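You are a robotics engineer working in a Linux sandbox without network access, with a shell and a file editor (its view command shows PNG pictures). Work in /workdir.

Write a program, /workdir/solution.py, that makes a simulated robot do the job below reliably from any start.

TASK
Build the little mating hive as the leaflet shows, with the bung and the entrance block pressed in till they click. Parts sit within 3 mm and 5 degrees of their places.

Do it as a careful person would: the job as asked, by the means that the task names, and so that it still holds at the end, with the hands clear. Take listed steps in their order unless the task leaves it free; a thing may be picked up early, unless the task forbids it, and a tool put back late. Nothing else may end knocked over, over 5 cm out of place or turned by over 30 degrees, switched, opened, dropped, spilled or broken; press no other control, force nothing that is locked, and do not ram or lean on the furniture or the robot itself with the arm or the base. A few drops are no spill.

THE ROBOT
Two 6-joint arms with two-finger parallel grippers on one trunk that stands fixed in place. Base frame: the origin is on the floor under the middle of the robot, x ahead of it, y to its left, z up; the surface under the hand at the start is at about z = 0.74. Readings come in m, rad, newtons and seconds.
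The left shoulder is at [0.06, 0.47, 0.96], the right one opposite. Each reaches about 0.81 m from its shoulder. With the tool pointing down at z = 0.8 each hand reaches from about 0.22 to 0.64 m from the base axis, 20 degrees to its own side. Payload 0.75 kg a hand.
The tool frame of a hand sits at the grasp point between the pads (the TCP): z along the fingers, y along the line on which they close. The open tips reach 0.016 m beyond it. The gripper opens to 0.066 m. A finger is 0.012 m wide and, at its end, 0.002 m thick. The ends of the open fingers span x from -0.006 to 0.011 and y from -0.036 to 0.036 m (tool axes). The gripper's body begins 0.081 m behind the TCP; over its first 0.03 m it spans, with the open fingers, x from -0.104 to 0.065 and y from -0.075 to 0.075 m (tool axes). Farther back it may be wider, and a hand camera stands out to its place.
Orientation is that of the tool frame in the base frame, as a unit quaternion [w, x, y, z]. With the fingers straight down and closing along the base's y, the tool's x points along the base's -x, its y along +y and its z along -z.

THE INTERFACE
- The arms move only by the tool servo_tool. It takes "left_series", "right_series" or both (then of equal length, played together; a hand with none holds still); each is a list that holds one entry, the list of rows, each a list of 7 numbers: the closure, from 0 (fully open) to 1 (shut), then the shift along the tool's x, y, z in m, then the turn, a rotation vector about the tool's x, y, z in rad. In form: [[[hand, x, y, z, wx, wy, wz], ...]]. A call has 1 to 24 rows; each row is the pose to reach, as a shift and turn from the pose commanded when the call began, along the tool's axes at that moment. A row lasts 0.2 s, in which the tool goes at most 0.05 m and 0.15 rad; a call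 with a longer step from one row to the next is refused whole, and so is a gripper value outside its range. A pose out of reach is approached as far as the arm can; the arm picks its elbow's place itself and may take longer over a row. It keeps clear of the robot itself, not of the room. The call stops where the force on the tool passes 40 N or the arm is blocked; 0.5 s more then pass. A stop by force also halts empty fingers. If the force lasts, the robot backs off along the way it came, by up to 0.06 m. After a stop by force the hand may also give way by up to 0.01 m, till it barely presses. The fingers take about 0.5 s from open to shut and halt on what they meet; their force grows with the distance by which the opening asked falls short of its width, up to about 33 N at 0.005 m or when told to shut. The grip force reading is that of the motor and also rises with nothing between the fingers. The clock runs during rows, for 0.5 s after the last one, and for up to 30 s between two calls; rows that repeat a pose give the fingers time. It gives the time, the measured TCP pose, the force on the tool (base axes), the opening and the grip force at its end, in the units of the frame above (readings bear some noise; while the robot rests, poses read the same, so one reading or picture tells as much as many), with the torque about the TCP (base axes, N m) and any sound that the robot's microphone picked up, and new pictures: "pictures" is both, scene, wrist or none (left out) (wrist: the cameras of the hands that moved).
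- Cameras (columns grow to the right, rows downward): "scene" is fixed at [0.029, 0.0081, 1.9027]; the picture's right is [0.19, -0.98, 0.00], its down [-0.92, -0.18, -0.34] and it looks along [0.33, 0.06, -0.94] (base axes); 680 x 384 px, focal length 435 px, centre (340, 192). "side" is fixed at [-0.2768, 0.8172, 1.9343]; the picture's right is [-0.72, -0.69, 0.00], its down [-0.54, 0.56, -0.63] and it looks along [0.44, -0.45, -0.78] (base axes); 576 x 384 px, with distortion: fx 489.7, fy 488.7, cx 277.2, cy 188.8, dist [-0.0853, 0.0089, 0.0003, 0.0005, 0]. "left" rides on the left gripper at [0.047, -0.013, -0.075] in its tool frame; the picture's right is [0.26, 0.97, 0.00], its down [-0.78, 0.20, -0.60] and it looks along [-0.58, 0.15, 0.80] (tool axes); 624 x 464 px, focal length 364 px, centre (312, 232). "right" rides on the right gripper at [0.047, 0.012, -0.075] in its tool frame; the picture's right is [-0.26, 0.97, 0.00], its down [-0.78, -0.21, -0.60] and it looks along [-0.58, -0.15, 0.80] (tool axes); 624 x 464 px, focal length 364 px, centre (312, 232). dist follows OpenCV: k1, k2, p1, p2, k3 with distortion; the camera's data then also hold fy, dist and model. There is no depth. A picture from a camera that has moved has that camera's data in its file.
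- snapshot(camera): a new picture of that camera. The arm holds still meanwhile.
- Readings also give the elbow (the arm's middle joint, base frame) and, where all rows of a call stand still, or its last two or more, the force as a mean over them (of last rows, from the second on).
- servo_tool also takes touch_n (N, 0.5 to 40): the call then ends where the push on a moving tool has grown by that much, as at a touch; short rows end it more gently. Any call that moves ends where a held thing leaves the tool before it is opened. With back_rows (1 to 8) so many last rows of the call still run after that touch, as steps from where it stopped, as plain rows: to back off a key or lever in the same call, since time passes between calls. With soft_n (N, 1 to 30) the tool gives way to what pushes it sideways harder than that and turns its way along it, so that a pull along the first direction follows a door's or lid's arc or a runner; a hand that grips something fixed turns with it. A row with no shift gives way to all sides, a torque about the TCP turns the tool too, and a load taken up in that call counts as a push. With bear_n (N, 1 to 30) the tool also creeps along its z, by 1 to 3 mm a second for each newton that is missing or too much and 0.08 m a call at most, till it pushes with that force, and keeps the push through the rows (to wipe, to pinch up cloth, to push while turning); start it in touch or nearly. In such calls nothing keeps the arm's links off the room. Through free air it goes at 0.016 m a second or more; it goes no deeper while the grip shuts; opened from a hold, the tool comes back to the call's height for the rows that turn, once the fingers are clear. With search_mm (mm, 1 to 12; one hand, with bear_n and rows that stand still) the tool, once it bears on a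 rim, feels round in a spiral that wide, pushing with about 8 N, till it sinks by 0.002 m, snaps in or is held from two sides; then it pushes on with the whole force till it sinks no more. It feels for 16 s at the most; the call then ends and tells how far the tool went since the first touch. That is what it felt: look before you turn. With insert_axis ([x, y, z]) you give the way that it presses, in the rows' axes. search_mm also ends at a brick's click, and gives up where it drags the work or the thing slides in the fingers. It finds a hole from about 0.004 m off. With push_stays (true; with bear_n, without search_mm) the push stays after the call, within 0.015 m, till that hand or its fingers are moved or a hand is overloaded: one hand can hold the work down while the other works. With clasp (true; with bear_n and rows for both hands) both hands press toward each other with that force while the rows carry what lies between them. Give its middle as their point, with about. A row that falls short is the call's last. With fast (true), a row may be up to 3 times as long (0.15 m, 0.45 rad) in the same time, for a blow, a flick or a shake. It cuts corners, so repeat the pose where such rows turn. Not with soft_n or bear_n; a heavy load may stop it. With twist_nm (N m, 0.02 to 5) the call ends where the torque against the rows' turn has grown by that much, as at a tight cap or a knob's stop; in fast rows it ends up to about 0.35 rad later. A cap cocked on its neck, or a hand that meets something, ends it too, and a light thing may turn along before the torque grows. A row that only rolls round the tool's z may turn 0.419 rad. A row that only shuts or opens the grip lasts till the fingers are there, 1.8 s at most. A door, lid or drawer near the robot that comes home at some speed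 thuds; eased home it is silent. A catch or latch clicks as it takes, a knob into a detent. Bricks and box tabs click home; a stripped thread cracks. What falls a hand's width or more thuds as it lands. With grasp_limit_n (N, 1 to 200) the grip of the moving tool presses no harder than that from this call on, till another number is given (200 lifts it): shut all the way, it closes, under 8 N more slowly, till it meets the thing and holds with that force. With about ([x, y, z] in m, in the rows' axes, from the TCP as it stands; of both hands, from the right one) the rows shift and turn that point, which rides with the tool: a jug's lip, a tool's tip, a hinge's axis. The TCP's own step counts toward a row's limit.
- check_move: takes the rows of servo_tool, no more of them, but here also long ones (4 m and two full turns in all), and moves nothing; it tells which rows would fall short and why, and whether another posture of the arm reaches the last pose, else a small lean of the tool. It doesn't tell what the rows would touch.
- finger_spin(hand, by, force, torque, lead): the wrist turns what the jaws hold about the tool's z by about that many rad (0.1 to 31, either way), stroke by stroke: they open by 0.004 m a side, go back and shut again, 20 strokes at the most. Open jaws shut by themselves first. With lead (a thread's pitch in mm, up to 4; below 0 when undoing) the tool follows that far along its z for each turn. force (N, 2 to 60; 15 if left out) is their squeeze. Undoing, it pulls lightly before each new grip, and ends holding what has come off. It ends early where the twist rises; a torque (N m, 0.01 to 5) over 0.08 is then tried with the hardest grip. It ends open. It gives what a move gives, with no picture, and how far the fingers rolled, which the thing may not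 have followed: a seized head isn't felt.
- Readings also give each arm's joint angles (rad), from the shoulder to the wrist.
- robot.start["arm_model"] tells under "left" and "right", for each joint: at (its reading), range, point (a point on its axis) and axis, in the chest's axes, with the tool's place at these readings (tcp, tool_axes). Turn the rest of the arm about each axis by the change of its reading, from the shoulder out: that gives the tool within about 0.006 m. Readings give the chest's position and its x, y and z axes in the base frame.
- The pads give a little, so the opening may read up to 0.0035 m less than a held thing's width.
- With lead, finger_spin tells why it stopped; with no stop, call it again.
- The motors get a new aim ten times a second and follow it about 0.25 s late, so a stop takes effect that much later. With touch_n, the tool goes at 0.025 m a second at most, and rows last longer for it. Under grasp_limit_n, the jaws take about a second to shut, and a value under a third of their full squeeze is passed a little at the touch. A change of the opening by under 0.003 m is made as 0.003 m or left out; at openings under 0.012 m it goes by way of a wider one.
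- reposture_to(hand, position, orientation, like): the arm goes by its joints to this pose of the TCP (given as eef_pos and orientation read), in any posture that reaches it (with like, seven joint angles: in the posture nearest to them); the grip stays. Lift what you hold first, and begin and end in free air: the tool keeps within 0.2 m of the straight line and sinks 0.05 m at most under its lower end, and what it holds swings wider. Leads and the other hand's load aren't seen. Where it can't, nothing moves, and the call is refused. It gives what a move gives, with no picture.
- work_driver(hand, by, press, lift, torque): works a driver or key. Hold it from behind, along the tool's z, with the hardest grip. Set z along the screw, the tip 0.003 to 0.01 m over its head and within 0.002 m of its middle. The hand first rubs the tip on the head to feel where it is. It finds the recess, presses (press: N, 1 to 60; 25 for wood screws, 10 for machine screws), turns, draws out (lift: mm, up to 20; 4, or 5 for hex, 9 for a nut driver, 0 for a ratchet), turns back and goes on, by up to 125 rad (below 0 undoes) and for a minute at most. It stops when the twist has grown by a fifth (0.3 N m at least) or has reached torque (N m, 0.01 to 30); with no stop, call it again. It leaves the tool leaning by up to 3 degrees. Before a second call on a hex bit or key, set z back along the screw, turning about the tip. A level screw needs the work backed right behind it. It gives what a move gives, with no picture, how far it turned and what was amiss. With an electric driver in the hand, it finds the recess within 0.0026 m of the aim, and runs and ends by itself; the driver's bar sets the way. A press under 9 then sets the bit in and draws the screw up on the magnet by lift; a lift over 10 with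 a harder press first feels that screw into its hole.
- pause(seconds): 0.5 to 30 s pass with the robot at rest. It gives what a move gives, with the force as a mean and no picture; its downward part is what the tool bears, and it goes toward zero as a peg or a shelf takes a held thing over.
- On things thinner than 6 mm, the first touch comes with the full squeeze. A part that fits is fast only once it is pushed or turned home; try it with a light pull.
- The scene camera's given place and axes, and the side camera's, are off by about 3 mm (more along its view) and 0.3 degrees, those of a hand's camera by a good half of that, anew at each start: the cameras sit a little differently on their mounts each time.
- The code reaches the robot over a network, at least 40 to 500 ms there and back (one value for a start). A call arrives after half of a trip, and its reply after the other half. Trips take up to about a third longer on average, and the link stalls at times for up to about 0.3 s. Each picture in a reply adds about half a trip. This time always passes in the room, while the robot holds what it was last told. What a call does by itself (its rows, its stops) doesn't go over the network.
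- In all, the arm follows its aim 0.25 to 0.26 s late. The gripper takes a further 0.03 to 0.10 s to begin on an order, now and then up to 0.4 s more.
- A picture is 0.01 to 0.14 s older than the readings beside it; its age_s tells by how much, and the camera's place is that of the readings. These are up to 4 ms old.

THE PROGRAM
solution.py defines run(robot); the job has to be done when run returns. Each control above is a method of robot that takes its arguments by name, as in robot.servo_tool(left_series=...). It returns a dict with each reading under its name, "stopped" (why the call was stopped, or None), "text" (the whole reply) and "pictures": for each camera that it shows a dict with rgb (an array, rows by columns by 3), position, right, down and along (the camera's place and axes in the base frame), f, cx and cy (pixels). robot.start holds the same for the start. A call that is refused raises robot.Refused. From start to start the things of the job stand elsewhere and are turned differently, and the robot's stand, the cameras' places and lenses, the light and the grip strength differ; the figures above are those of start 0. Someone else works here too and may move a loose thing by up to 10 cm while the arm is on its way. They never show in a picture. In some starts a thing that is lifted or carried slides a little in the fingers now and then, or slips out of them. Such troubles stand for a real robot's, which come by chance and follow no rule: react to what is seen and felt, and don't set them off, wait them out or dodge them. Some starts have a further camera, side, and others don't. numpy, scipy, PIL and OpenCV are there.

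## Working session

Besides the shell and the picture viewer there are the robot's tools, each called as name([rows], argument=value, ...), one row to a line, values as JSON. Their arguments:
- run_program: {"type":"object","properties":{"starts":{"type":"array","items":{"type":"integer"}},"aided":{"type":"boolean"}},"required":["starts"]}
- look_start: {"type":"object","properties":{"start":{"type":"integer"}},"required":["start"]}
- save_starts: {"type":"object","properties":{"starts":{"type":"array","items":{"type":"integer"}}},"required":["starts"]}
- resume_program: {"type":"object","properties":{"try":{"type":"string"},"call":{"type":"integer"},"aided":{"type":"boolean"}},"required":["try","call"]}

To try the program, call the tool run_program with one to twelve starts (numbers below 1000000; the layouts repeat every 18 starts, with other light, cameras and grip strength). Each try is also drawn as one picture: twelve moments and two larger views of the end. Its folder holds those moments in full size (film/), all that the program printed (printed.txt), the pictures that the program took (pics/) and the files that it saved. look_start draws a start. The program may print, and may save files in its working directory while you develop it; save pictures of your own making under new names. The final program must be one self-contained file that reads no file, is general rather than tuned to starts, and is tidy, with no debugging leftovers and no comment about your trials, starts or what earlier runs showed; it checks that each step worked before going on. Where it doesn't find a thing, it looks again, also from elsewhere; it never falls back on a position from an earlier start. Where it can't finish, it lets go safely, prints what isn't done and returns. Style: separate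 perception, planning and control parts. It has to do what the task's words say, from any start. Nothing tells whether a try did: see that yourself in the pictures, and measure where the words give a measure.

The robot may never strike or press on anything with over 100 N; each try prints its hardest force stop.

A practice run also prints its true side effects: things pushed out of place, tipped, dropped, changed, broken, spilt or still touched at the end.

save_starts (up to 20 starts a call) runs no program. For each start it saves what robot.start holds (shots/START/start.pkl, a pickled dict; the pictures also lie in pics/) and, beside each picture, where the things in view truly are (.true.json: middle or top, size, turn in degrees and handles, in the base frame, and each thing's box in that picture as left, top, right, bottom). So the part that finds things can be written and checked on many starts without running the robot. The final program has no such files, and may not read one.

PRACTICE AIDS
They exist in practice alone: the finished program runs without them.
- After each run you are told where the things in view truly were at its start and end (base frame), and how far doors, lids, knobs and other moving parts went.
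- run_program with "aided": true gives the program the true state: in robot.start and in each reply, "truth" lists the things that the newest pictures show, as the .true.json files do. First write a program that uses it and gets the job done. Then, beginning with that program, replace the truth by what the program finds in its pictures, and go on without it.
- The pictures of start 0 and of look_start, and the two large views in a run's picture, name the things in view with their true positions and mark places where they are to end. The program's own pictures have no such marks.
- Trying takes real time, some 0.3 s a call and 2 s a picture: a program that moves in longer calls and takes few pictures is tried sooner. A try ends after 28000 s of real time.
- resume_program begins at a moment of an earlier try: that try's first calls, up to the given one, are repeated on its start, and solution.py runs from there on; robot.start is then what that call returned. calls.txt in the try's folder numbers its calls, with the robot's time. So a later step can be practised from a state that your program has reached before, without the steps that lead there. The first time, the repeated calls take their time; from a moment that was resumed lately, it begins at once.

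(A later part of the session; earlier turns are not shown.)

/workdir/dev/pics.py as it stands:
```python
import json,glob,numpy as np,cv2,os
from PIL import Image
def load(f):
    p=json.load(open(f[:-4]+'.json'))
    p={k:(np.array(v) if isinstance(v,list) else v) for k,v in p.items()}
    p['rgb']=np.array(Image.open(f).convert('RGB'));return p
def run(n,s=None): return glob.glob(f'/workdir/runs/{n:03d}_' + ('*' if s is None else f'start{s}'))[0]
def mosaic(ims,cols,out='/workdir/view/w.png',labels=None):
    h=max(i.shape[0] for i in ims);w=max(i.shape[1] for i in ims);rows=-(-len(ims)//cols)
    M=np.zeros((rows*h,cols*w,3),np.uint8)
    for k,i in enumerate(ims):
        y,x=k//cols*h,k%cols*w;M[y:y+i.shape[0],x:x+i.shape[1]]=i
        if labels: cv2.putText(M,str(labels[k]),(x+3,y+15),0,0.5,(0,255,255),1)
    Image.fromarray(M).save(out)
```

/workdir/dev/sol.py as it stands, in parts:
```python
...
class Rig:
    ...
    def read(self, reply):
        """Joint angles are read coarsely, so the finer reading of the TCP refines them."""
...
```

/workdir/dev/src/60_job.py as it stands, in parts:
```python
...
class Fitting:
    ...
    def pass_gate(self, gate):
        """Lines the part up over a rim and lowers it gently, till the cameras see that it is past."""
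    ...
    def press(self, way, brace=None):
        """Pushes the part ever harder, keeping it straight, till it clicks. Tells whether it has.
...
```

```bash
cd /workdir && cat dev/src/60_job.py
```

```text
# ============================================================ the job

# How far a pose may be off: along x, y, z in metres and about them in radians.
LYING = np.array([0.005, 0.005, 0.0002, 0.001, 0.001, 0.04])
NUDGED = np.array([0.0006, 0.0006, 0, 0, 0, 0.004])
SLOTTED = np.array([0.001, 0.001, 0.0002, 0.008, 0.008, 0.005])
GRIPPED = np.array([0.0012, 0.0004, 0.0015, 0.015, 0.025, 0.015])
SEATED = np.array([0.0007, 0.0007, 0.0004, 0.006, 0.006, 0.008])


class Lookout:
    """Finds things: over the whole table with the scene camera, and closely with the hands' cameras."""

    ORDER = ('roof', 'rack', 'holder', 'floor', 'crown', 'feeder', 'block', 'bung')

    def __init__(self, rig):
        self.rig, self.world = rig, rig.world

    def park(self):
        for arm in self.rig.arms.values():
            if np.abs(arm.q - PARKED).max() > 0.2:
                arm.travel(PARKED)

    def overview(self):
        self.park()
        picture = self.rig.picture('scene')
        return Survey(picture, picture.given)

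    def detect(self, survey, thing, around=None):
        """Searches a picture for a thing that stands on the table, clear of the others."""
        others = GapMap([(self.world.pose(other), other.shape.bounds[None])
                         for other in self.world.lying() if other is not thing])

        def allowed(points):
            near = around is None or np.linalg.norm(points - around[:3, 3], axis=-1) < 0.14
            return near & (others.gap(np.eye(4), points[..., None, :]) > 0.008)

        return survey.find(Template(self.world, thing), allowed)

    def first_survey(self):
        world = self.world
        world.keep_out = [np.array([(0.2, 1), (-1, 1), (0, 0.9)])]
        survey = self.overview()
        for name in self.ORDER:
            thing = world[name]
            world.put(thing, None, np.eye(4), LYING)
            for part, (stand, slot) in SLOTS.items():
                if stand == name:
                    world.put(world[part], thing, slot, SLOTTED)
            score, thing.local = self.detect(survey, thing)
        points = np.concatenate([apply(world.pose(thing), thing.shape.skin) for thing in world.lying()])
        world.front_edge, world.left_edge = survey.table_edges(points[:, 0].min(), points[:, 1].max())
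        x, y = world.pose(world['floor'])[:2, 3]
        world.keep_out = [np.array([(x + 0.175, 1.2), (y - 0.22, y + 0.22), (0, 1.1)])]

    def group(self, thing):
        """A thing first, then all that stands together with it."""
        base = thing
        while isinstance(base.parent, Thing):
            base = base.parent
        return [thing] + [other for other in [base] + self.world.riders(base) if other is not thing]

    def confirm(self, thing, pictures):
        """Whether the pictures show a thing that stands about where it is thought to."""
        world, group = self.world, self.group(thing)
        if world.fit(group, pictures):
            return True
        base = next(other for other in group if other.parent is None)
        group = [base] + [other for other in group if other is not base]
        turns = [0, np.pi] if base.name == 'block' else [0]
        if world.search(group, pictures, None, world.pose(base) @ turn(2, np.array(turns)), 1.5 * LYING):
            return True
        score, at = self.detect(Survey(pictures[0], world.camera(pictures[0])), base, world.pose(base))
        return score > 0.3 and bool(world.search(group, pictures, None, [at], LYING))

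    def view(self, arm, target, distance=0.22, height=1.0, room=None, avoid=()):
        """Takes a hand to where its camera sees a point."""
        room = room or Room(self.world, arm.hand)
        arm.travel(plan_view(arm.hand, room, target, distance, height, arm.q, avoid))

    def locate(self, arm, thing):
        """Looks at a thing with a hand's camera, from several places if need be."""
        tried = []
        for _ in range(3):
            target = apply(self.world.pose(thing), thing.shape.bounds.mean(1)[None])[0]
            arm.prepare(FULL_OPENING)
            self.view(arm, target, 0.2 + 0.3 * np.ptp(thing.shape.bounds[0]), avoid=tried)
            if self.confirm(thing, [self.rig.picture(arm.hand.name)]):
                return
            tried.append(arm.q)
        raise Trouble(f'the {thing.name} is not where it was')


class Handling:
    """Takes parts up, passes them on and sets them down."""

    def __init__(self, rig, lookout):
        self.rig, self.world, self.lookout = rig, rig.world, lookout

    def reach(self, arm, thing, tool, opening, look):
        """Brings the open fingers round a thing, checking on it from just above."""
        back = shift(z=-0.045)
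        arm.prepare(opening)
        arm.travel(arm.solve(self.world.pose(thing) @ tool @ back))
        for _ in range(3):
            look()
            off = arm.error(self.world.pose(thing) @ tool @ back)
            if np.linalg.norm(off[:3]) < 0.005:
                break
            arm.straight(self.world.pose(thing) @ tool @ back)
        goal = self.world.pose(thing) @ tool
        arm.straight(goal @ shift(z=-0.03), 0.01)
        arm.settle(goal @ shift(z=-0.03), 0.0015, tries=2)
        arm.straight(goal, 0.01)
        arm.settle(goal, 0.0015, tries=2)

    def close_on(self, arm, thing, grip, limit=200):
        """Shuts the fingers and takes the thing to be held in the given grip."""
        world, width = self.world, GRIPS[thing.kind].width
        arm.grip(0, grasp_limit_n=limit)
        if not width - 0.0045 < arm.hand.opening < width + (0.003 if limit == 200 else 0.012):
            raise Trouble(f'the fingers have missed the {thing.name}')
        off = to_vector(inverse(grip @ PAD) @ world.relative(arm.hand, thing) @ PAD) * [1, 0, 1, 0, 1, 0]
        pad = grip @ PAD @ from_vector(off)
        world.put(thing, arm.hand, PAD @ inverse(pad), GRIPPED * (1 if limit == 200 else 2), pad)

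    def loosen(self, thing, share):
        """Allows for a held part having moved in the fingers."""
        self.world.doubt(thing, GRIPPED * share, self.world.relative(thing.parent, thing) @ PAD)

    def check_held(self, thing, pictures):
        """Finds how a part sits in the fingers now."""
        world, hand = self.world, thing.parent
        if hand.opening < GRIPS[thing.kind].width - 0.0045:
            raise Trouble(f'the {thing.name} has slipped from the fingers')
        if world.fit([thing], pictures):
            return
        held = world.relative(thing, hand)
        guesses = [PAD @ turn(1, swing) @ inverse(PAD) @ held for swing in (0, -0.15, 0.15, -0.35, 0.35)]
        if not world.search([thing], pictures, hand, guesses, GRIPPED * [3, 1, 3, 1.5, 3, 1.5], inverse(held) @ PAD):
            raise Trouble(f'the {thing.name} is not seen in the fingers')

    def pick(self, arm, thing, number, tool):
        world, grips = self.world, GRIPS[thing.kind]

        def look():
            if not self.lookout.confirm(thing, [self.rig.picture(arm.hand.name)]):
                raise Trouble(f'the {thing.name} is not under the hand')

        self.reach(arm, thing, tool, grips.opening, look)
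        rise = 0.03 if thing.parent is None else 0.11
        tipped = not np.allclose(tool, grips.tools[number])
        self.close_on(arm, thing, grips.tools[number], 10 if tipped else 200)
        arm.lift([0, 0, 0.024], 0.015, 0.008)
        if tipped:
            arm.grip(0, grasp_limit_n=200)
        arm.lift(world.pose(thing)[:3, 2] * (rise - 0.024))
        self.check_held(thing, [self.rig.picture(arm.hand.name)])

    def let_go(self, arm, thing, parent, spread, gap=0.012):
        """Opens the fingers, leaves the thing to its new support, and draws back."""
        world = self.world
        local = world.relative(thing, parent)
        self.rig.relax([arm])
        arm.grip(GRIPS[thing.kind].width + gap)
        if parent is None:
            local = on_table(*local[:2, 3], yaw_of(local))
        world.put(thing, parent, local, spread)
        arm.lift(-0.05 * arm.pose[:3, 2], 0.03)

    def set_down(self, arm, thing, at):
        def tool(rise):
            return shift(z=rise) @ at @ self.world.relative(arm.hand, thing)

        arm.travel(arm.solve(tool(0.035)))
        self.check_held(thing, [self.rig.picture(arm.hand.name)])
        arm.straight(tool(0.008), 0.01)
        arm.straight(tool(-0.003), 0.005, free=False)
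        self.let_go(arm, thing, None, 0.5 * LYING)

    def pass_on(self, thing, number):
        """The right hand, holding a part in the grip of this number, gives it to the left."""
        world, grips = self.world, GRIPS[thing.kind]
        left, right = self.rig.arms.values()
        costs, poses = meeting_costs(world, thing, [number])
        held = world.relative(right.hand, thing)
        for _, k, i in cheapest(costs):
            if Room(world, right.hand, other_arm=False).tool_clearance(poses[i] @ held) > 0.025:
                break
        else:
            raise Trouble(f'no place to pass the {thing.name} on')
        self.make_way(left, right, right.solve(poses[i] @ held))
        right.travel(right.solve(poses[i] @ held))
        self.loosen(thing, 0.5)
        self.reach(left, thing, grips.tools[k], grips.opening,
                   lambda: self.check_held(thing, [self.rig.picture(name) for name in HANDS]))
        self.close_on(left, thing, grips.tools[k])
        right.grip(grips.opening + 0.01)
        right.lift(-0.06 * right.pose[:3, 2], 0.03)

    def make_way(self, arm, mover, posture):
        """Draws an arm back if the other one needs its place."""
        room = Room(self.world, arm.hand)
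        room.add_arm(mover.hand, posture, mover.hand.opening)
        for thing in self.world.riders(mover.hand):
            room.add(thing, mover.kin.forward(posture) @ self.world.relative(thing, mover.hand))
        if room.clearance(arm.q)[0] < 0.04:
            arm.travel(READY)


class Job:
    def __init__(self, robot):
        self.world = World()
        self.rig = Rig(robot, self.world)
        self.left, self.right = self.rig.arms.values()
        self.lookout = Lookout(self.rig)
        self.handling = Handling(self.rig, self.lookout)
        self.floor = self.world['floor']

    def activate(self, arm):
        """Gets the other arm out of the way of one that is to work on the table."""
        other = self.right if arm is self.left else self.left
        if other.pose[1, 3] * other.kin.sign > -0.35:
            other.travel(READY)

    def park_part(self, thing, way):
        world = self.world
        arm = self.rig.arms[plan_parking(world, thing, way)[0].name]
        self.activate(arm)
        self.lookout.locate(arm, thing)
        hand, number, tool, at = plan_parking(world, thing, way)
        if hand is arm.hand:
            self.handling.pick(arm, thing, number, tool)
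            self.handling.set_down(arm, thing, at)

    def drag(self, way):
        world, arm, floor = self.world, self.left, self.floor
        tool, poses = plan_stroke(world, way)

        def look():
            if not self.lookout.confirm(floor, [self.rig.picture('left')]):
                raise Trouble('the floor is not under the hand')

        self.handling.reach(arm, floor, tool, GRIPS['floor'].opening, look)
        arm.grip(0)
        start = world.pose(floor)
        held = world.relative(floor, arm.hand)
        corners = np.r_[start[None], poses] @ inverse(held)
        arm.follow(arm.solve(np.concatenate([line(a, b) for a, b in zip(corners, corners[1:])])), 0.008, False, 3)
        at = arm.pose @ held
        self.rig.relax([arm])
        arm.grip(FULL_OPENING)
        arm.lift([0, 0, 0.05], 0.025)
        post = shift(*(tool @ PAD)[:2, 3])
        lag = np.sign(wrap(yaw_of(start) - yaw_of(at))) * np.radians([4, 12, -4, 20, 28, -12])
        at = on_table(*at[:2, 3], yaw_of(at))
        world.put(floor, None, at, LYING)
        self.lookout.view(arm, at[:3, 3] + [0, 0, 0.06], 0.28)
        pictures = [self.rig.picture('left')]
        if not world.search([floor], pictures, None, at @ post @ turn(2, lag) @ inverse(post), LYING, post):
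            if not self.lookout.confirm(floor, pictures):
                raise Trouble('the floor is lost from sight')

    def bring_floor(self):
        world = self.world
        plan = Floorplan(world)
        self.lookout.locate(self.left, self.floor)
        for _ in range(16):
            way, gain = plan.plan()
            if gain < 0.45:
                way = world.pose(self.floor)[None]
            in_way = [world[name] for name in plan.movable if gain >= 0.45 and needs_parking(world, world[name], way)]
            if in_way:
                self.park_part(in_way[0], way)
            elif gain >= 0.45:
                self.activate(self.left)
                self.drag(way)
            else:
                return

    def recover(self):
        """Gets the hands clear after trouble, and looks for whatever has fallen or moved."""
        world, lost = self.world, []
        for arm in self.rig.arms.values():
            held = world.riders(arm.hand)
            if held and arm.hand.opening < GRIPS[held[0].kind].width - 0.0045:
                at = world.pose(held[0])
                world.put(held[0], None, on_table(*at[:2, 3], yaw_of(at)), LYING)
                lost, held = lost + held, []
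            if not held:
                arm.grip(arm.hand.opening + 0.012)
            arm.lift([0, 0, 0.13 if held else 0.06])
        if lost:
            survey = self.lookout.overview()
            for thing in lost:
                score, at = self.lookout.detect(survey, thing, world.pose(thing))
                print('dropped', thing.name, score, at[:3, 3])
                world.put(thing, None, at, LYING)
                if score < 0.45:
                    raise RuntimeError('lost')

    def attempt(self, step, *arguments):
        for _ in range(3):
            try:
                return step(*arguments)
            except Trouble as trouble:
                print(trouble)
                self.recover()
        raise Trouble('giving up')

    def fetch(self, thing):
        """Gets a part into the left hand, held as its place asks."""
        world, handling, grips = self.world, self.handling, GRIPS[thing.kind]
        if thing.parent is self.left.hand:
            return
        if thing.kind in ('excluder', 'frame', 'roof'):
            self.lookout.locate(self.right, thing)
            picking, tools = picking_costs(world, self.right.hand, thing)
            costs = picking + meeting_costs(world, thing, slice(None))[0].min((1, 2)) + 0.3 * grips.costs
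            handling.pick(self.right, thing, costs.argmin(), tools[costs.argmin()])
            handling.pass_on(thing, costs.argmin())
            return
        for _ in range(3):
            station = world.pose(self.floor)
            if thing.parent is None and needs_parking(world, thing, station[None], 0.0):
                self.park_part(thing, station[None])
        self.lookout.locate(self.left, thing)
        picking, tools = picking_costs(world, self.left.hand, thing)
        costs = picking + fitting_costs(self.left.kin, thing, world.pose(self.floor))
        handling.pick(self.left, thing, costs.argmin(), tools[costs.argmin()])

    def build(self, name):
        thing = self.world[name]
        self.fetch(thing)
        {'block': BlockFitting, 'bung': BungFitting}.get(name, Fitting)(self, thing).fit()


class Fitting:
    """Lowers the part that the left hand holds into its place, while the right hand's camera watches."""

    def __init__(self, job, thing):
        self.job, self.world, self.rig, self.thing = job, job.world, job.rig, thing
        self.arm, self.floor, self.gates = job.left, job.floor, GATES[thing.kind]
        places = places_of(thing)
        tools = self.world.pose(self.floor) @ places @ self.world.relative(self.arm.hand, thing)
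        self.place = places[effort(self.arm.kin, tools, self.gates[0] + 0.02).argmin()]
        self.foot = shift(z=thing.shape.bounds[2, 0])

    def tool(self, rise=0.0, out=0.0):
        """The tool's pose that has the part this far above its place, and in front of it."""
        return (self.world.pose(self.floor) @ shift(0, -out, rise) @ self.place
                @ self.world.relative(self.arm.hand, self.thing))

    def offset(self):
        """The part's foot against its place: shifts and turns in the part's axes."""
        return to_vector(inverse(self.place @ self.foot) @ self.world.relative(self.thing, self.floor) @ self.foot)

    def post_watch(self):
        right, floor = self.job.right, self.world.pose(self.floor)
        room = Room(self.world, right.hand)
        for rise in (0, self.gates[0] + 0.03):
            room.add_arm(self.arm.hand, self.arm.solve(self.tool(rise)), FULL_OPENING)
            room.add(self.thing, floor @ shift(z=rise) @ self.place)
        right.prepare(FULL_OPENING)
        self.job.lookout.view(right, (floor @ shift(z=self.gates[0]) @ self.place @ self.foot)[:3, 3], 0.24, 0.7, room)

    def look(self, cameras=HANDS):
        pictures = [self.rig.picture(name) for name in cameras]
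        if not self.job.lookout.confirm(self.floor, pictures):
            raise Trouble('the hive is not where it was')
        self.job.handling.check_held(self.thing, pictures)

    def touched(self):
        """Allows for what a touch may have done to the part in the fingers and to the hive."""
        self.job.handling.loosen(self.thing, 0.7)
        self.world.doubt(self.floor, NUDGED)

    def pass_gate(self, gate):
        """Lines the part up over a rim and lowers it gently, till the cameras see that it is past."""
        arm, depth = self.arm, 0.008 if gate > 0.02 else gate + 0.003
        for _ in range(8):
            arm.straight(self.tool(gate + 0.008), 0.008)
            self.look()
            point = self.world.relative(self.thing, arm.hand) @ self.foot
            for rise in (0.006, 0.0045, 0.003):
                arm.settle(self.tool(gate + rise), 0.0004, point, 2)
            arm.straight(self.tool(gate - depth), 0.003, free=False)
            self.touched()
            self.look()
            off = self.offset()
            if off[2] + np.abs(off[4:2:-1]) @ self.thing.shape.bounds[:2, 1] < gate - depth + 0.006:
                return
        raise Trouble(f'the {self.thing.name} does not go in')

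    def bring_over(self):
        self.post_watch()
        self.arm.travel(self.arm.solve(self.tool(self.gates[0] + 0.03)))
        self.job.handling.loosen(self.thing, 0.5)
        self.look()

    def release(self):
        world = self.world
        self.job.handling.let_go(self.arm, self.thing, self.floor, SEATED, 0.007)
        world.put(self.thing, self.floor, self.place, SEATED)
        world.doubt(self.floor, 3 * NUDGED)
        if not self.job.lookout.confirm(self.thing, [self.rig.picture(name) for name in HANDS]):
            raise Trouble(f'the {self.thing.name} is not in its place')

    def fit(self):
        self.bring_over()
        for gate in self.gates:
            self.pass_gate(gate)
        self.arm.straight(self.tool(-0.004), 0.008, free=False)
        self.release()

    def press(self, way, brace=None):
        """Pushes the part ever harder, keeping it straight, till it clicks. Tells whether it has.

        way is in the floor's axes; `brace` is the pose in which the right hand backs the hive.
        """
        arm, right, rig = self.arm, self.job.right, self.rig
        point = self.world.relative(self.thing, arm.hand) @ shift(*self.thing.shape.bounds.mean(1))
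        axes, goal, trim = self.world.pose(self.floor)[:3, :3], self.tool(), np.zeros(6)
        try:
            for force in range(3, 34, 3):
                if 'snap' in rig.heard or 'click' in rig.heard:
                    break
                trimmed = goal @ point @ from_vector(trim) @ inverse(point)
                aims = {arm: [arm.pushing(trimmed, axes @ (force * np.array(way) - [0, 0, 3]), point)] * 3}
                if brace is not None:
                    aims[right] = [right.pushing(brace, axes @ [0, -0.8 * force, 0], TIP)] * 3
                rig.play(aims)
                trim[3:] += 0.8 * arm.error(goal)[3:] @ (goal @ point)[:3, :3]
        except Stopped:
            pass
        rig.relax([arm] + [right] * (brace is not None))
        self.touched()
        return 'snap' in rig.heard or 'click' in rig.heard


class BungFitting(Fitting):
    def fit(self):
        crown = self.world.relative(self.world['crown'], self.floor)
        self.place = crown @ inverse(PLACES['crown']) @ self.place
        self.bring_over()
        self.rig.heard = ''
        for _ in range(3):
            self.pass_gate(self.gates[0])
            if self.press([0, 0, -1]):
                return self.release()
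        raise Trouble('the bung does not click')


class BlockFitting(Fitting):
    """Slides the block into the entrance, while the right hand's fingertips back the hive."""

    def set_brace(self):
        world, right = self.world, self.job.right
        tools = world.pose(self.floor) @ mm(y=15) @ BRACES
        gaps = Room(world, right.hand, opening=0, other_arm=False).tool_clearance(tools)
        costs = effort(right.kin, world.pose(self.floor) @ BRACES) + BRACE_COSTS + tightness(gaps, 0.004, 0.012)
        if not np.isfinite(costs.min()):
            raise Trouble('the right hand cannot back the hive')

        def brace(out):
            return world.pose(self.floor) @ mm(y=out) @ BRACES[costs.argmin()]

        right.prepare(0)
        right.travel(right.solve(brace(35)))
        if not self.job.lookout.confirm(self.floor, [self.rig.picture('right')]):
            raise Trouble('the hive is not where it was')
        right.straight(brace(10), 0.01)
        right.settle(brace(6), 0.001, TIP, 2)
        right.straight(brace(0), 0.004, free=False)
        return brace(0)

    def look(self, cameras=('left',)):
        super().look(cameras)
        wall = self.world.relative(self.world['front wall'], self.floor)
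        self.place = shift(x=wall[0, 3]) @ PLACES['block']

    def slide_in(self):
        arm = self.arm
        for _ in range(6):
            arm.straight(self.tool(0.005, 0.015), 0.008)
            self.look()
            for rise, out in ((0.003, 0.013), (0.001, 0.012)):
                arm.settle(self.tool(rise, out), 0.0004, self.world.relative(self.thing, arm.hand), 2)
            arm.straight(self.tool(0, 0.001), 0.003, free=False)
            if self.offset()[1] > -0.0055:
                return
            self.touched()
        raise Trouble('the block does not go in')

    def fit(self):
        right = self.job.right
        self.arm.travel(self.arm.solve(self.tool(0.025, 0.035)))
        brace = self.set_brace()
        self.job.handling.loosen(self.thing, 0.5)
        self.look()
        self.rig.heard = ''
        for _ in range(3):
            self.slide_in()
            if self.press([0, 1, -0.1], brace):
                break
        else:
            raise Trouble('the block does not click')
        right.lift(self.world.pose(self.floor)[:3, 1] * 0.04, 0.01)
        self.release()
```

```bash
cd /workdir && cat dev/hooks.py dev/s1.py dev/mk.sh dev/build.sh dev/ov.py; ls dev runs runs/020_start1 | head -120
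```

```text
# ---------------------------------------------------------------- dev hooks
import sys, types, pickle, io, base64, traceback, time, zlib
np.set_printoptions(suppress=True, linewidth=200, precision=1)
_m = types.ModuleType('sol'); sys.modules['sol'] = _m
for _k, _v in list(globals().items()):
    if isinstance(_v, type) and _v.__module__ == World.__module__ and _k != 'World': _v.__module__ = 'sol'; setattr(_m, _k, _v)
World.__module__ = 'sol'; _m.World = World
D = types.SimpleNamespace(n=0, t=0, log=open('log.txt', 'w'), rec=[], job=None, truth={}, depth=0, fits=0, draw='fail')
def log(*a): print('%d %.0fs' % (D.n, D.t), ' ' * D.depth, *a, file=D.log, flush=True)
class Spy:
    def __init__(s, robot): s.r = robot; s.start = robot.start; s.Refused = robot.Refused
    def __getattr__(s, name):
        def call(**k):
            D.n += 1
            r = getattr(s.r, name)(**k); D.t = r.get('time', D.t)
            for t in r.get('truth') or []: D.truth[t['name'] + (str(round(t['centre'][1], 1)) if 'white end' in t['name'] or 'comb frame' in t['name'] else '')] = t
            if name != 'snapshot':
                rec = {a: b for a, b in r.items() if a not in ('pictures', 'truth', 'text')}; rec['n'] = D.n; rec['opts'] = {a: b for a, b in k.items() if 'series' not in a}
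                rec['moved'] = [h for h in HANDS if h + '_series' in k]; D.rec.append(rec)
                extra = [l for l in r['text'].split('\n') if not l.startswith(('time', 'left_', 'right_', 'chest', 'truth'))]
                extra = [l for l in extra if l.strip() and 'joints allow' not in l]
                if r['stopped'] or extra: log('!!', r['stopped'], extra, [a for a in r if not a.startswith(('left', 'right', 'chest', 'time', 'text', 'pictures', 'stopped'))])
            return r
        return call
_play = Rig.play
def play(s, aims, **o):
    try: _play(s, aims, **o)
    finally:
        for h, a in s.arms.items(): D.rec[-1][h + '_aim'] = a.aim.copy(); D.rec[-1][h + '_q'] = a.hand.q.copy(); D.rec[-1][h + '_side'] = a.side.copy(); D.rec[-1][h + '_lag'] = a.lag.copy()
Rig.play = play
def overlay(w, pic, things):
    im = np.clip(pic.rgb * 1.2, 0, 255).astype('u1'); C = w.camera(pic)
    for t in things:
        m, h, o = w.outline(t, pic, w.x)
        for a, b in zip(pic.project(C, m - h * .6)[0], pic.project(C, m + h * .6)[0]): cv2.line(im, tuple((a * 16).astype(int)), tuple((b * 16).astype(int)), (0, 255, 255), 1, cv2.LINE_AA, 4)
    return im[..., ::-1]
_picture = Rig.picture
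def picture(s, camera, data=None):
    p = _picture(s, camera, data); p.n = D.n; return p
Rig.picture = picture
_fit = World.fit
def fit(w, things, pictures):
    m = _fit(w, things, pictures)
    log('fit' if m else 'FAIL', things[0].name, [p.n for p in pictures], w.report)
    for p in pictures:
        if m or getattr(p, 'drawn', 0) == 0:
            p.drawn = 1; cv2.imwrite('o%04d.jpg' % p.n, overlay(w, p, w.known()), [1, 85])
            if not m: open('w%04d.pkl' % p.n, 'wb').write(dumps(w))
    return m
World.fit = fit
def traced(cls, *names):
    for name in names:
        def wrap_(f, name=name):
            def g(s, *a, **k):
                log(name, *[getattr(x, 'name', None) or x.hand.name for x in a if isinstance(x, (Thing, Arm))], *[x for x in a if isinstance(x, str)]); D.depth += 1
                try: return f(s, *a, **k)
                except Trouble as e: log('TROUBLE in', name, e); raise
                finally: D.depth -= 1
            return g
        if hasattr(cls, name): setattr(cls, name, wrap_(getattr(cls, name)))
traced(Handling, 'pick', 'set_down', 'pass_on', 'let_go'); traced(Job, 'park_part', 'drag', 'build', 'recover'); traced(Lookout, 'locate', 'overview')
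_close = Handling.close_on
def close_on(s, arm, thing, grip, *a):
    log('close err', to_vector(inverse(grip @ PAD) @ s.world.relative(arm.hand, thing) @ PAD) * 1e3, 'lean %.0f' % np.degrees(np.arccos(-grip[2, 2])), 'q', (arm.q * 100).round().astype(int))
    try: _close(s, arm, thing, grip, *a)
    finally: log('width %.1f' % (arm.hand.opening * 1e3))
Handling.close_on = close_on
_held = Handling.check_held
def check_held(s, thing, pictures):
    a = s.world.relative(thing, thing.parent); _held(s, thing, pictures); b = s.world.relative(thing, thing.parent)
    log('held moved', to_vector(inverse(PAD) @ b @ inverse(a) @ PAD) * 1e3, 'w %.1f' % (thing.parent.opening * 1e3))
Handling.check_held = check_held
_look = Fitting.look
def look(s, *a, **k):
    r = _look(s, *a, **k); log('offset', s.offset() * 1e3, '+-', (s.world.spread(s.thing, s.floor, s.foot) * 1e3).round(2).tolist()); return r
Fitting.look = look
class Pk(pickle.Pickler):
    def persistent_id(s, o):
        if isinstance(o, Spy): return 'robot'
        if isinstance(o, Shape): return next(k for k, v in SHAPES.items() if v is o)
def dumps(o): b = io.BytesIO(); Pk(b).dump(o); return zlib.compress(b.getvalue())
def loads(b, robot=None):
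    u = pickle.Unpickler(io.BytesIO(zlib.decompress(b))); u.persistent_load = lambda k: robot if k == 'robot' else SHAPES[k]; return u.load()
def checkpoint(tag, *extra):
    open('ck%04d.pkl' % D.n, 'wb').write(dumps((D.n, D.job, tag, extra))); log('CHECKPOINT', tag)
    pickle.dump(D.rec, open('rec.pkl', 'wb'))
RESUME = None
def run(robot):
    spy = Spy(robot); tag, extra = None, ()
    if RESUME: D.n, D.job, tag, extra = loads(base64.b64decode(RESUME), spy); D.job.rig.read(robot.start)
    else: D.job = Job(spy)
    try: script(D.job, tag, *extra)
    except Exception: log(traceback.format_exc()); print(D.n, traceback.format_exc()[-500:]); checkpoint('crash')
    pickle.dump(D.rec, open('rec.pkl', 'wb'))
_press = Fitting.press
def press(s, *a):
    n = len(D.rec); r = _press(s, *a); R = s.world.pose(s.floor)[:3, :3]
    for c in D.rec[n:]: log('  press', c['n'], np.array(c['left_eef_pos']) @ R * 1e3, c['left_ft_force'] @ R, np.array(c['right_eef_pos']) @ R * 1e3, c['right_ft_force'] @ R, c.get('heard') or '')
    return r
Fitting.press = press
traced(Fitting, 'pass_gate', 'release'); traced(BlockFitting, 'set_brace', 'slide_in')
STOP=None
def script(job, tag, *extra):
    if tag is None:
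        job.lookout.first_survey(); checkpoint('survey'); tag='survey'
    if tag=='survey':
        job.attempt(job.bring_floor); tag='back wall'
    if tag=='held': tag='block'
    names=list(PLACES)
    for name in names[names.index(tag):]:
        checkpoint(name)
        if name==STOP: break
        job.build(name)
    checkpoint('end')
#!/bin/bash
# usage: dev/mk.sh script.py [runs/X/ckNNNN.pkl]
cd /workdir; dev/build.sh dev/hooks.py dev/$1
if [ -n "$2" ]; then echo "RESUME = '$(base64 -w0 $2)'" >> solution.py; fi
python -m py_compile solution.py
#!/bin/bash
# usage: dev/build.sh [extra dev files...]  -> solution.py ; dev/sol.py is always the bare program
cd /workdir; cat dev/src/*.py > dev/sol.py; cat dev/sol.py "$@" > solution.py
from pics import *
import sys
# usage: ov.py RUN START cols n1 n2 ...   (overlays o*.jpg; prefix r for the raw picture)
r=run(int(sys.argv[1]),sys.argv[2]);ims=[];lab=[]
calls=[l.split() for l in open(r+'/calls.txt')]
def raw(n):
    snaps=[int(c[0]) for c in calls if 'snapshot' in c]
    fs=[f for f in sorted(glob.glob(r+'/pics/*.png'),key=lambda f:int(os.path.basename(f).split('_')[0])) if not os.path.basename(f).startswith('000')]
    return fs[len(fs)-len(snaps)+snaps.index(n)] if len(fs)>=len(snaps) else fs[snaps.index(n)-len(snaps)]
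if __name__=='__main__':
    for a in sys.argv[4:]:
        f=raw(int(a[1:])) if a[0]=='r' else r+'/o%04d.jpg'%int(a)
        if not os.path.exists(f): f=raw(int(a))
        ims.append(np.array(Image.open(f).convert('RGB')));lab.append(a)
    mosaic(ims,int(sys.argv[3]),labels=lab)
dev:
an1.py
an2.py
an3.py
an4.py
an5.py
an6.py
an7.py
an8.py
an9.py
build.sh
core.py
ex1.py
ex2.py
ex3.py
exlib.py
hooks.py
kin.py
lay.py
mk.sh
ov.py
pics.py
plan_test.py
s1.py
s2.py
s3.py
s4.py
shapes.py
sol.py
src
top.py
truth.py
viz.py
zoom.py

runs:
002_start7
003_start12
004_start12
005_start12
006_start1
006_start12
007_start12
008_start12
010_start0
010_start1
010_start2
010_start3
010_start4
010_start5
010_start6
010_start7
010_start8
011_start12
012_start1
012_start12
013_start1
013_start12
013_start2
013_start6
014_start6
015_start6
016_start1
017_start1
018_start1
019_start1
020_start1

runs/020_start1:
calls.txt
ck0221.pkl
ck0249.pkl
ck0295.pkl
ck0354.pkl
ck0415.pkl
ck0486.pkl
ck0548.pkl
ck0608.pkl
ck0643.pkl
ck0675.pkl
film
film.png
log.txt
o0225.jpg
o0229.jpg
o0231.jpg
o0248.jpg
o0249.jpg
o0252.jpg
o0254.jpg
o0260.jpg
o0264.jpg
o0265.jpg
o0267.jpg
o0268.jpg
o0276.jpg
o0277.jpg
o0279.jpg
o0280.jpg
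o0288.jpg
o0289.jpg
o0294.jpg
o0295.jpg
o0297.jpg
o0300.jpg
o0307.jpg
o0313.jpg
o0314.jpg
o0316.jpg
o0317.jpg
o0326.jpg
o0327.jpg
o0329.jpg
o0330.jpg
o0335.jpg
o0336.jpg
o0338.jpg
o0339.jpg
o0347.jpg
o0348.jpg
```

```bash
cd /workdir && sed -n '/CHECKPOINT crown/,$p' runs/020_start1/log.txt | cut -c1-200; cat dev/pics.py dev/viz.py; cat dev/an5.py
```

```text
608 920s  CHECKPOINT crown
608 920s  build crown
608 920s   locate left crown
610 925s    fit crown [610] 0.96 chi 2/6 0.96x96
610 925s   pick left crown
612 930s    fit crown [612] 0.84 chi 7/6 0.84x89
614 931s    fit crown [614] 0.82 chi 3/6 0.82x104
617 936s    close err [-1.   0.4  0.  -1.   1.  -1.3] lean 0 q [   5   22  249    0   43 -123]
618 937s    width 17.4
621 940s    fit crown [621] 0.84 chi 2/6 0.84x52
621 940s    held moved [ 1.5 -0.2  0.2 -2.4 -4.2 -0.6] w 17.4
625 947s   fit floor [624, 625] 0.78 chi 6/10 0.96x82 0.33x54 1.00x4 0.57x29 0.29x8 1.00x6 0.88x10 0.98x8 0.78x10
625 947s   fit crown [624, 625] 0.79 chi 5/12 0.79x189
625 947s   held moved [ 0.   0.1 -0.   0.7 -0.3 -1.2] w 17.4
625 947s   offset [ -4.4   1.8  46.7 -11.7   4.7   2.4] +- [0.09, 0.19, 0.12, 1.14, 0.84, 0.91]
625 947s   pass_gate
628 950s    fit floor [627, 628] 0.77 chi 2/7 0.97x67 0.36x54 0.53x6 0.01x4 1.00x4 0.81x6 0.90x4 0.86x6
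628 950s    fit crown [627, 628] 0.79 chi 2/12 0.79x180
628 950s    held moved [-0.  -0.   0.  -0.3 -0.1  0.4] w 17.4
628 950s    offset [-0.9  0.5 33.2 -1.5  2.  -4.1] +- [0.11, 0.17, 0.13, 1.01, 0.81, 0.89]
637 958s    fit floor [636, 637] 0.87 chi 1/6 0.99x81 0.42x53
637 958s    fit crown [636, 637] 0.81 chi 1/12 0.81x159
637 958s    held moved [ 0.  -0.1  0.   1.   2.1  1.6] w 17.4
637 958s    offset [ 0.3  0.6 16.7 -1.   0.5  0.3] +- [0.14, 0.19, 0.15, 1.24, 1.05, 1.2]
638 961s   release
638 961s    let_go left crown floor
643 964s    fit crown [642, 643] 0.84 chi 8/18 0.79x181 0.94x112 0.50x32
643 964s  CHECKPOINT bung
643 964s  build bung
643 964s   locate left bung
645 971s    fit bung [645] 0.96 chi 2/4 0.96x40
645 971s   pick left bung
648 978s    fit bung [648] 0.99 chi 1/4 0.99x39
651 981s    close err [ 1.2 -0.4  1.1  2.6 -0.5 -0.1] lean 0 q [-49  55 185   0  74 -49]
652 983s    width 30.2
655 985s    fit bung [655] 0.87 chi 0/5 0.87x31
655 985s    held moved [-0.2 -0.1 -0.2  2.8 -2.7  0.1] w 30.2
660 995s   fit floor [659, 660] 0.89 chi 4/19 0.93x190 0.41x7 0.98x12 0.85x127
660 995s   fit bung [659, 660] 0.87 chi 1/7 0.87x41
660 995s   held moved [-0.1 -0.   0.3  2.4  0.4  0. ] w 30.2
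660 995s   offset [-4.5  3.1 40.4  1.5 19.4 -0.1] +- [0.14, 0.2, 0.13, 5.53, 4.79, 17.1]
660 995s   pass_gate
663 998s    fit floor [662, 663] 0.88 chi 4/18 0.92x188 0.39x7 1.00x12 0.84x119
663 998s    fit bung [662, 663] 0.83 chi 1/7 0.83x41
663 998s    held moved [ 0.   0.   0.   0.   0.3 -0. ] w 30.2
663 998s    offset [ 0.3 -1.6 14.2  1.3 -2.5  5.9] +- [0.11, 0.17, 0.13, 4.35, 3.51, 17.06]
672 1006s    fit floor [671, 672] 0.86 chi 7/18 0.89x187 0.46x7 0.99x12 0.83x106
672 1006s    fit bung [671, 672] 0.80 chi 1/6 0.80x39
672 1006s    held moved [-0.   0.   0.1 -4.5 -0.7 -0. ] w 30.2
672 1006s    offset [-0.3  0.   4.2 11.7  1.  -4. ] +- [0.14, 0.19, 0.14, 6.03, 4.59, 20.03]
675 1009s    FAIL floor [674, 675] 0.70 chi 5/18 0.92x187 0.46x7 0.89x12 0.34x111
675 1009s    FAIL floor [674, 675] 0.69 chi 5/18 0.91x187 0.46x7 0.89x12 0.34x111
675 1009s    TROUBLE in pass_gate the hive is not where it was
675 1009s   TROUBLE in build the hive is not where it was
675 1009s  Traceback (most recent call last):
  File "solution.py", line 2031, in run
    try: script(D.job, tag, *extra)
         ~~~~~~^^^^^^^^^^^^^^^^^^^^
  File "solution.py", line 2052, in script
    job.build(name)
    ~~~~~~~~~^^^^^^
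  File "solution.py", line 1995, in g
    try: return f(s, *a, **k)
                ~^^^^^^^^^^^^
  File "solution.py", line 1765, in build
    {'block': BlockFitting, 'bung': BungFitting}.get(name, Fitting)(self, thing).fit()
    ~~~~~~~~~~~~~~~~~~~~~~~~~~~~~~~~~~~~~~~~~~~~~~~~~~~~~~~~~~~~~~~~~~~~~~~~~~~~~~~~^^
  File "solution.py", line 1878, in fit
    self.pass_gate(self.gates[0])
    ~~~~~~~~~~~~~~^^^^^^^^^^^^^^^
  File "solution.py", line 1995, in g
    try: return f(s, *a, **k)
                ~^^^^^^^^^^^^
  File "solution.py", line 1813, in pass_gate
    self.look()
    ~~~~~~~~~^^
  File "solution.py", line 2014, in look
    r = _look(s, *a, **k); log('offset', s.offset() * 1e3, '+-', (s.world.spread(s.thing, s.floor, s.foot) * 1e3).round(2).tolist()); return r
  File "solution.py", line 1800, in look
    raise Trouble('the hive is not where it was')
sol.Trouble: the hive is not where it was

675 1009s  CHECKPOINT crash
import json,glob,numpy as np,cv2,os
from PIL import Image
def load(f):
    p=json.load(open(f[:-4]+'.json'))
    p={k:(np.array(v) if isinstance(v,list) else v) for k,v in p.items()}
    p['rgb']=np.array(Image.open(f).convert('RGB'));return p
def run(n,s=None): return glob.glob(f'/workdir/runs/{n:03d}_' + ('*' if s is None else f'start{s}'))[0]
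def mosaic(ims,cols,out='/workdir/view/w.png',labels=None):
    h=max(i.shape[0] for i in ims);w=max(i.shape[1] for i in ims);rows=-(-len(ims)//cols)
    M=np.zeros((rows*h,cols*w,3),np.uint8)
    for k,i in enumerate(ims):
        y,x=k//cols*h,k%cols*w;M[y:y+i.shape[0],x:x+i.shape[1]]=i
        if labels: cv2.putText(M,str(labels[k]),(x+3,y+15),0,0.5,(0,255,255),1)
    Image.fromarray(M).save(out)
from sol import *
from pics import load,run as rundir,mosaic
import glob,pickle,os
np.set_printoptions(suppress=True,linewidth=200,precision=1)
def draw(w,pic,things=None,scale=1,gain=1.3):
    im=np.clip(cv2.resize(pic.rgb,None,fx=scale,fy=scale,interpolation=cv2.INTER_CUBIC)*gain,0,255).astype('u1');C=w.camera(pic)
    for t in things or w.known():
        m,h,o=w.outline(t,pic,w.x)
        for a,b in zip(pic.project(C,m-h*.7)[0],pic.project(C,m+h*.7)[0]): cv2.line(im,tuple((((a+.5)*scale-.5)*16).astype(int)),tuple((((b+.5)*scale-.5)*16).astype(int)),(0,255,255),1,cv2.LINE_AA,4)
    return im
def readq(kin,o,h):
    q=np.array(o[h+'_joint angles'])[[0,1,3,4,5,6]];T=pose(Rotation.from_quat(o[h+'_orientation'],scalar_first=True).as_matrix(),o[h+'_eef_pos'])
    W=np.repeat([1/.0001,1/.0006],3);A=np.vstack([kin.jacobian(q)*W[:,None],np.eye(6)/.0005])
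    return q+np.linalg.lstsq(A,np.r_[W*difference(T,kin.forward(q)),np.zeros(6)],rcond=None)[0]
from viz import *
import sys,zlib,io
def loads(f):
    import sol
    u = pickle.Unpickler(io.BytesIO(zlib.decompress(open(f,'rb').read()))); u.persistent_load = lambda k: None if k == 'robot' else SHAPES[k]; return u.load()
if __name__=='__main__':
    r=rundir(int(sys.argv[1]),sys.argv[2]); rec=pickle.load(open(r+'/rec.pkl','rb'))
    a,b=int(sys.argv[3]),int(sys.argv[4])
    for c in rec:
        if a<=c['n']<=b:
            for h in c['moved'] or ['left']:
                k=Kinematics(h)
                e=difference(k.forward(c[h+'_aim']),k.forward(c[h+'_q']))*1e3 if h+'_aim' in c else None
                print(c['n'],h[0],'%.1f'%c['time'],np.array(c[h+'_eef_pos'])*1e3,'F',np.array(c[h+'_ft_force']),'w %.1f %.0f'%(c[h+'_width']*1e3,c[h+'_finger_force']),'aim-q',None if e is None else ((c[h+'_aim']-c[h+'_q'])*1e3).round().astype(int),c.get(h+'_side',np.zeros(1)).astype(int),c['opts'] or '',c['stopped'] or '')
```

```bash
cd /workdir/dev && python ov.py 20 1 3 353 354 578 579 624 625
```

```text
(no output)
```

View /workdir/view/w.png

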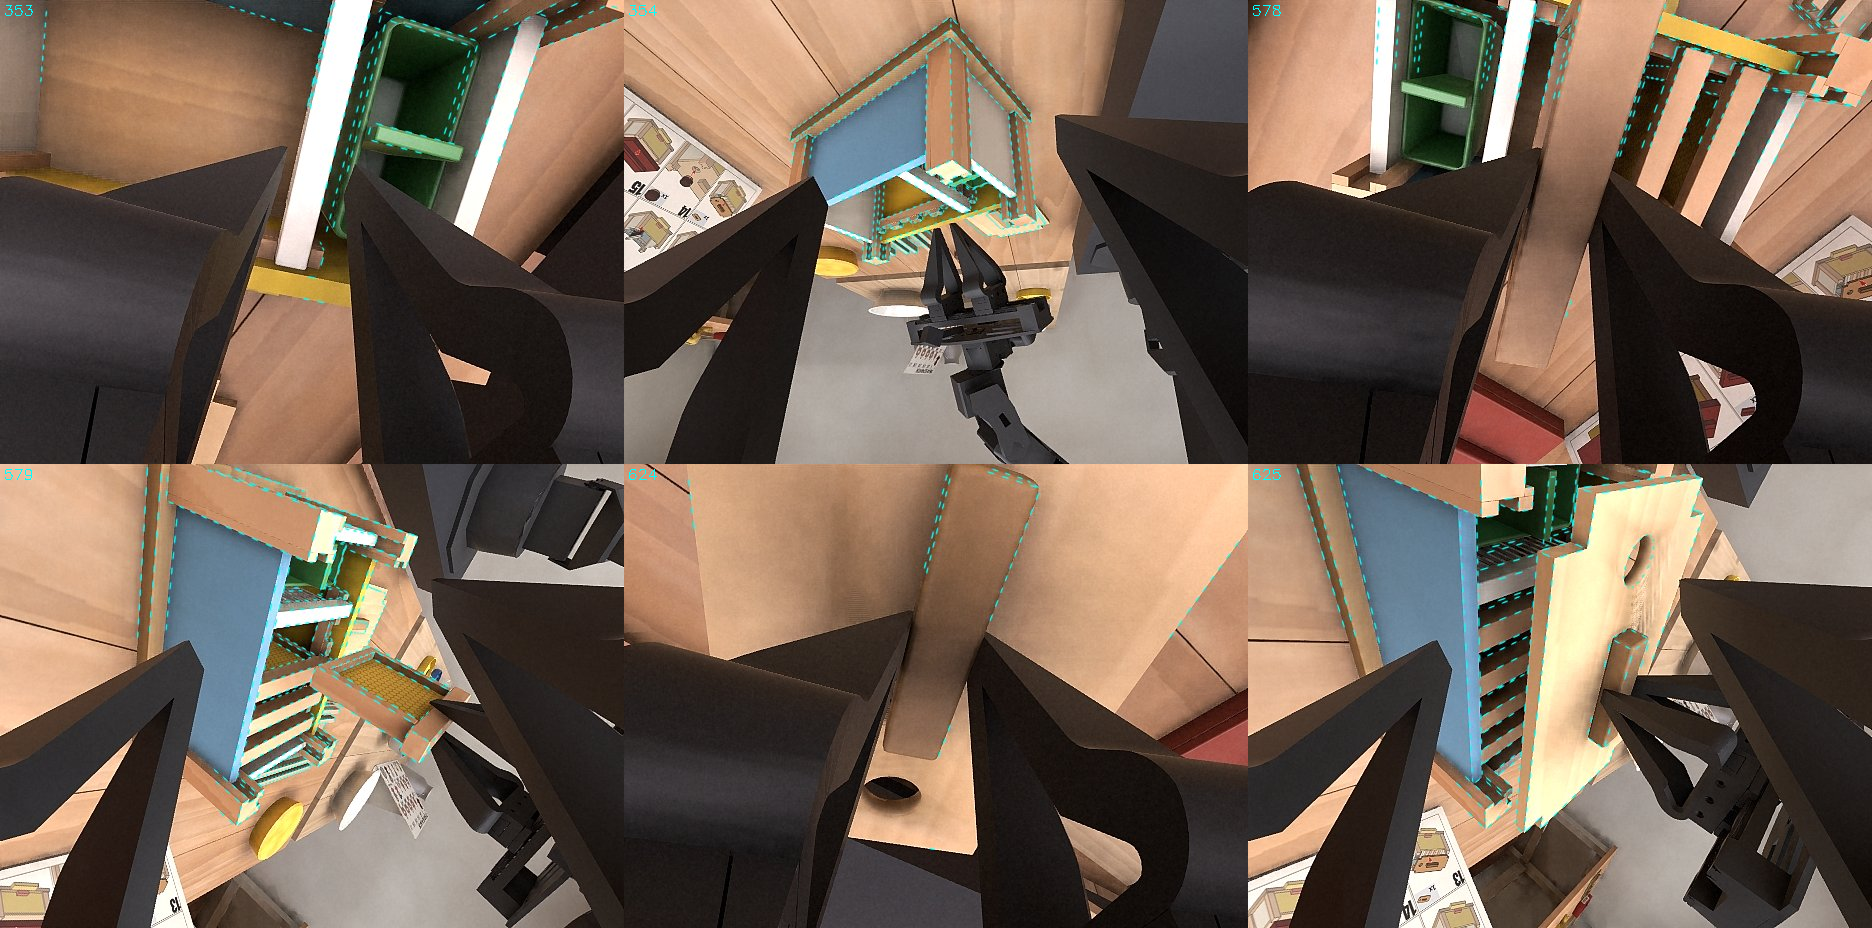

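```bash
cd /workdir && python - <<'E'
import re
p='dev/src/60_job.py'; s=open(p).read()
s=s.replace("""    def pass_gate(self, gate):""","""    def pass_gate(self, gate, past=None):""")
s=s.replace("< gate - depth + 0.006:","< (past or gate - depth + 0.006):")
s=s.replace("""        for _ in range(3):
            self.pass_gate(self.gates[0])
            if self.press([0, 0, -1]):""","""        self.pass_gate(self.gates[0], 0.006)
        for _ in range(3):
            if self.press([0, 0, -1]):""")
open(p,'w').write(s)
E
dev/mk.sh s1.py runs/020_start1/ck0643.pkl
```

```text
(no output)
```

resume_program(try="020_start1", call=643)

```text
start 1: the program ran to its end; ended at 1017 s after 41 calls; force stops 0; side effects: nuc bung is still touched; nuc crown does not stay where it was left; picture: runs/021_start1/film.png
truly, at the start (base frame, m): hive floor middle [0.479, 0.13, 0.81], turned -115.0 degrees; blue back wall middle [0.591, 0.481, 0.798], turned -84.0 degrees; white end wall middle [0.476, 0.537, 0.798], turned -84.0 degrees; white end wall middle [0.491, 0.402, 0.798], turned -84.0 degrees; yellow front wall middle [0.543, 0.476, 0.798], turned -84.0 degrees; green feeder middle [0.29, 0.137, 0.788], turned -26.0 degrees; white queen excluder middle [0.252, -0.309, 0.801], turned -96.0 degrees; small comb frame middle [0.272, -0.122, 0.805], turned -96.0 degrees; small comb frame middle [0.267, -0.169, 0.805], turned -96.0 degrees; small comb frame middle [0.262, -0.216, 0.805], turned -96.0 degrees; small comb frame middle [0.257, -0.263, 0.805], turned -96.0 degrees; crown board middle [0.306, 0.462, 0.751], turned -74.0 degrees; red hive roof middle [0.494, -0.193, 0.763], turned 177.0 degrees; red entrance block middle [0.219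, 0.242, 0.748], turned -69.0 degrees; feed hole bung middle [0.296, 0.255, 0.751], turned 28.0 degrees; comb holder middle [0.262, -0.216, 0.788], turned -96.0 degrees
truly, at the end (base frame, m): hive floor middle [0.386, 0.199, 0.81], turned -156.0 degrees; blue back wall middle [0.414, 0.134, 0.806], turned -156.0 degrees; white end wall middle [0.489, 0.228, 0.806], turned -66.0 degrees; white end wall middle [0.294, 0.141, 0.806], turned -66.0 degrees; yellow front wall middle [0.369, 0.235, 0.806], turned -156.0 degrees; green feeder middle [0.317, 0.15, 0.804], turned -156.0 degrees; white queen excluder middle [0.348, 0.165, 0.805], turned 24.0 degrees; small comb frame middle [0.373, 0.176, 0.809], turned 24.0 degrees; small comb frame middle [0.403, 0.189, 0.809], turned 24.0 degrees; small comb frame middle [0.433, 0.202, 0.809], turned 24.0 degrees; small comb frame middle [0.464, 0.215, 0.809], turned 24.0 degrees; crown board middle [0.392, 0.184, 0.873], turned -156.0 degrees; red hive roof middle [0.494, -0.193, 0.763], turned 177.0 degrees; feed hole bung middle [0.321, 0.152, 0.883], turned 27.0 degrees; comb holder middle [0.262, -0.216, 0.788], turned -96.0 degrees; board holder middle [0.537, 0.475, 0.751], turned -84.0 degrees
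684 ^^^^^^
  File "solution.py", line 1995, in g
    try: return f(s, *a, **k)
                ~^^^^^^^^^^^^
  File "solution.py", line 1813, in pass_gate
    self.look()
    ~~~~~~~~~^^
  File "solution.py", line 2014, in look
    r = _look(s, *a, **k); log('offset', s.offset() * 1e3, '+-', (s.world.spread(s.thing, s.floor, s.foot) * 1e3).round(2).tolist()); return r
  File "solution.py", line 1800, in look
    raise Trouble('the hive is not where it was')
sol.Trouble: the hive is not where it was
```

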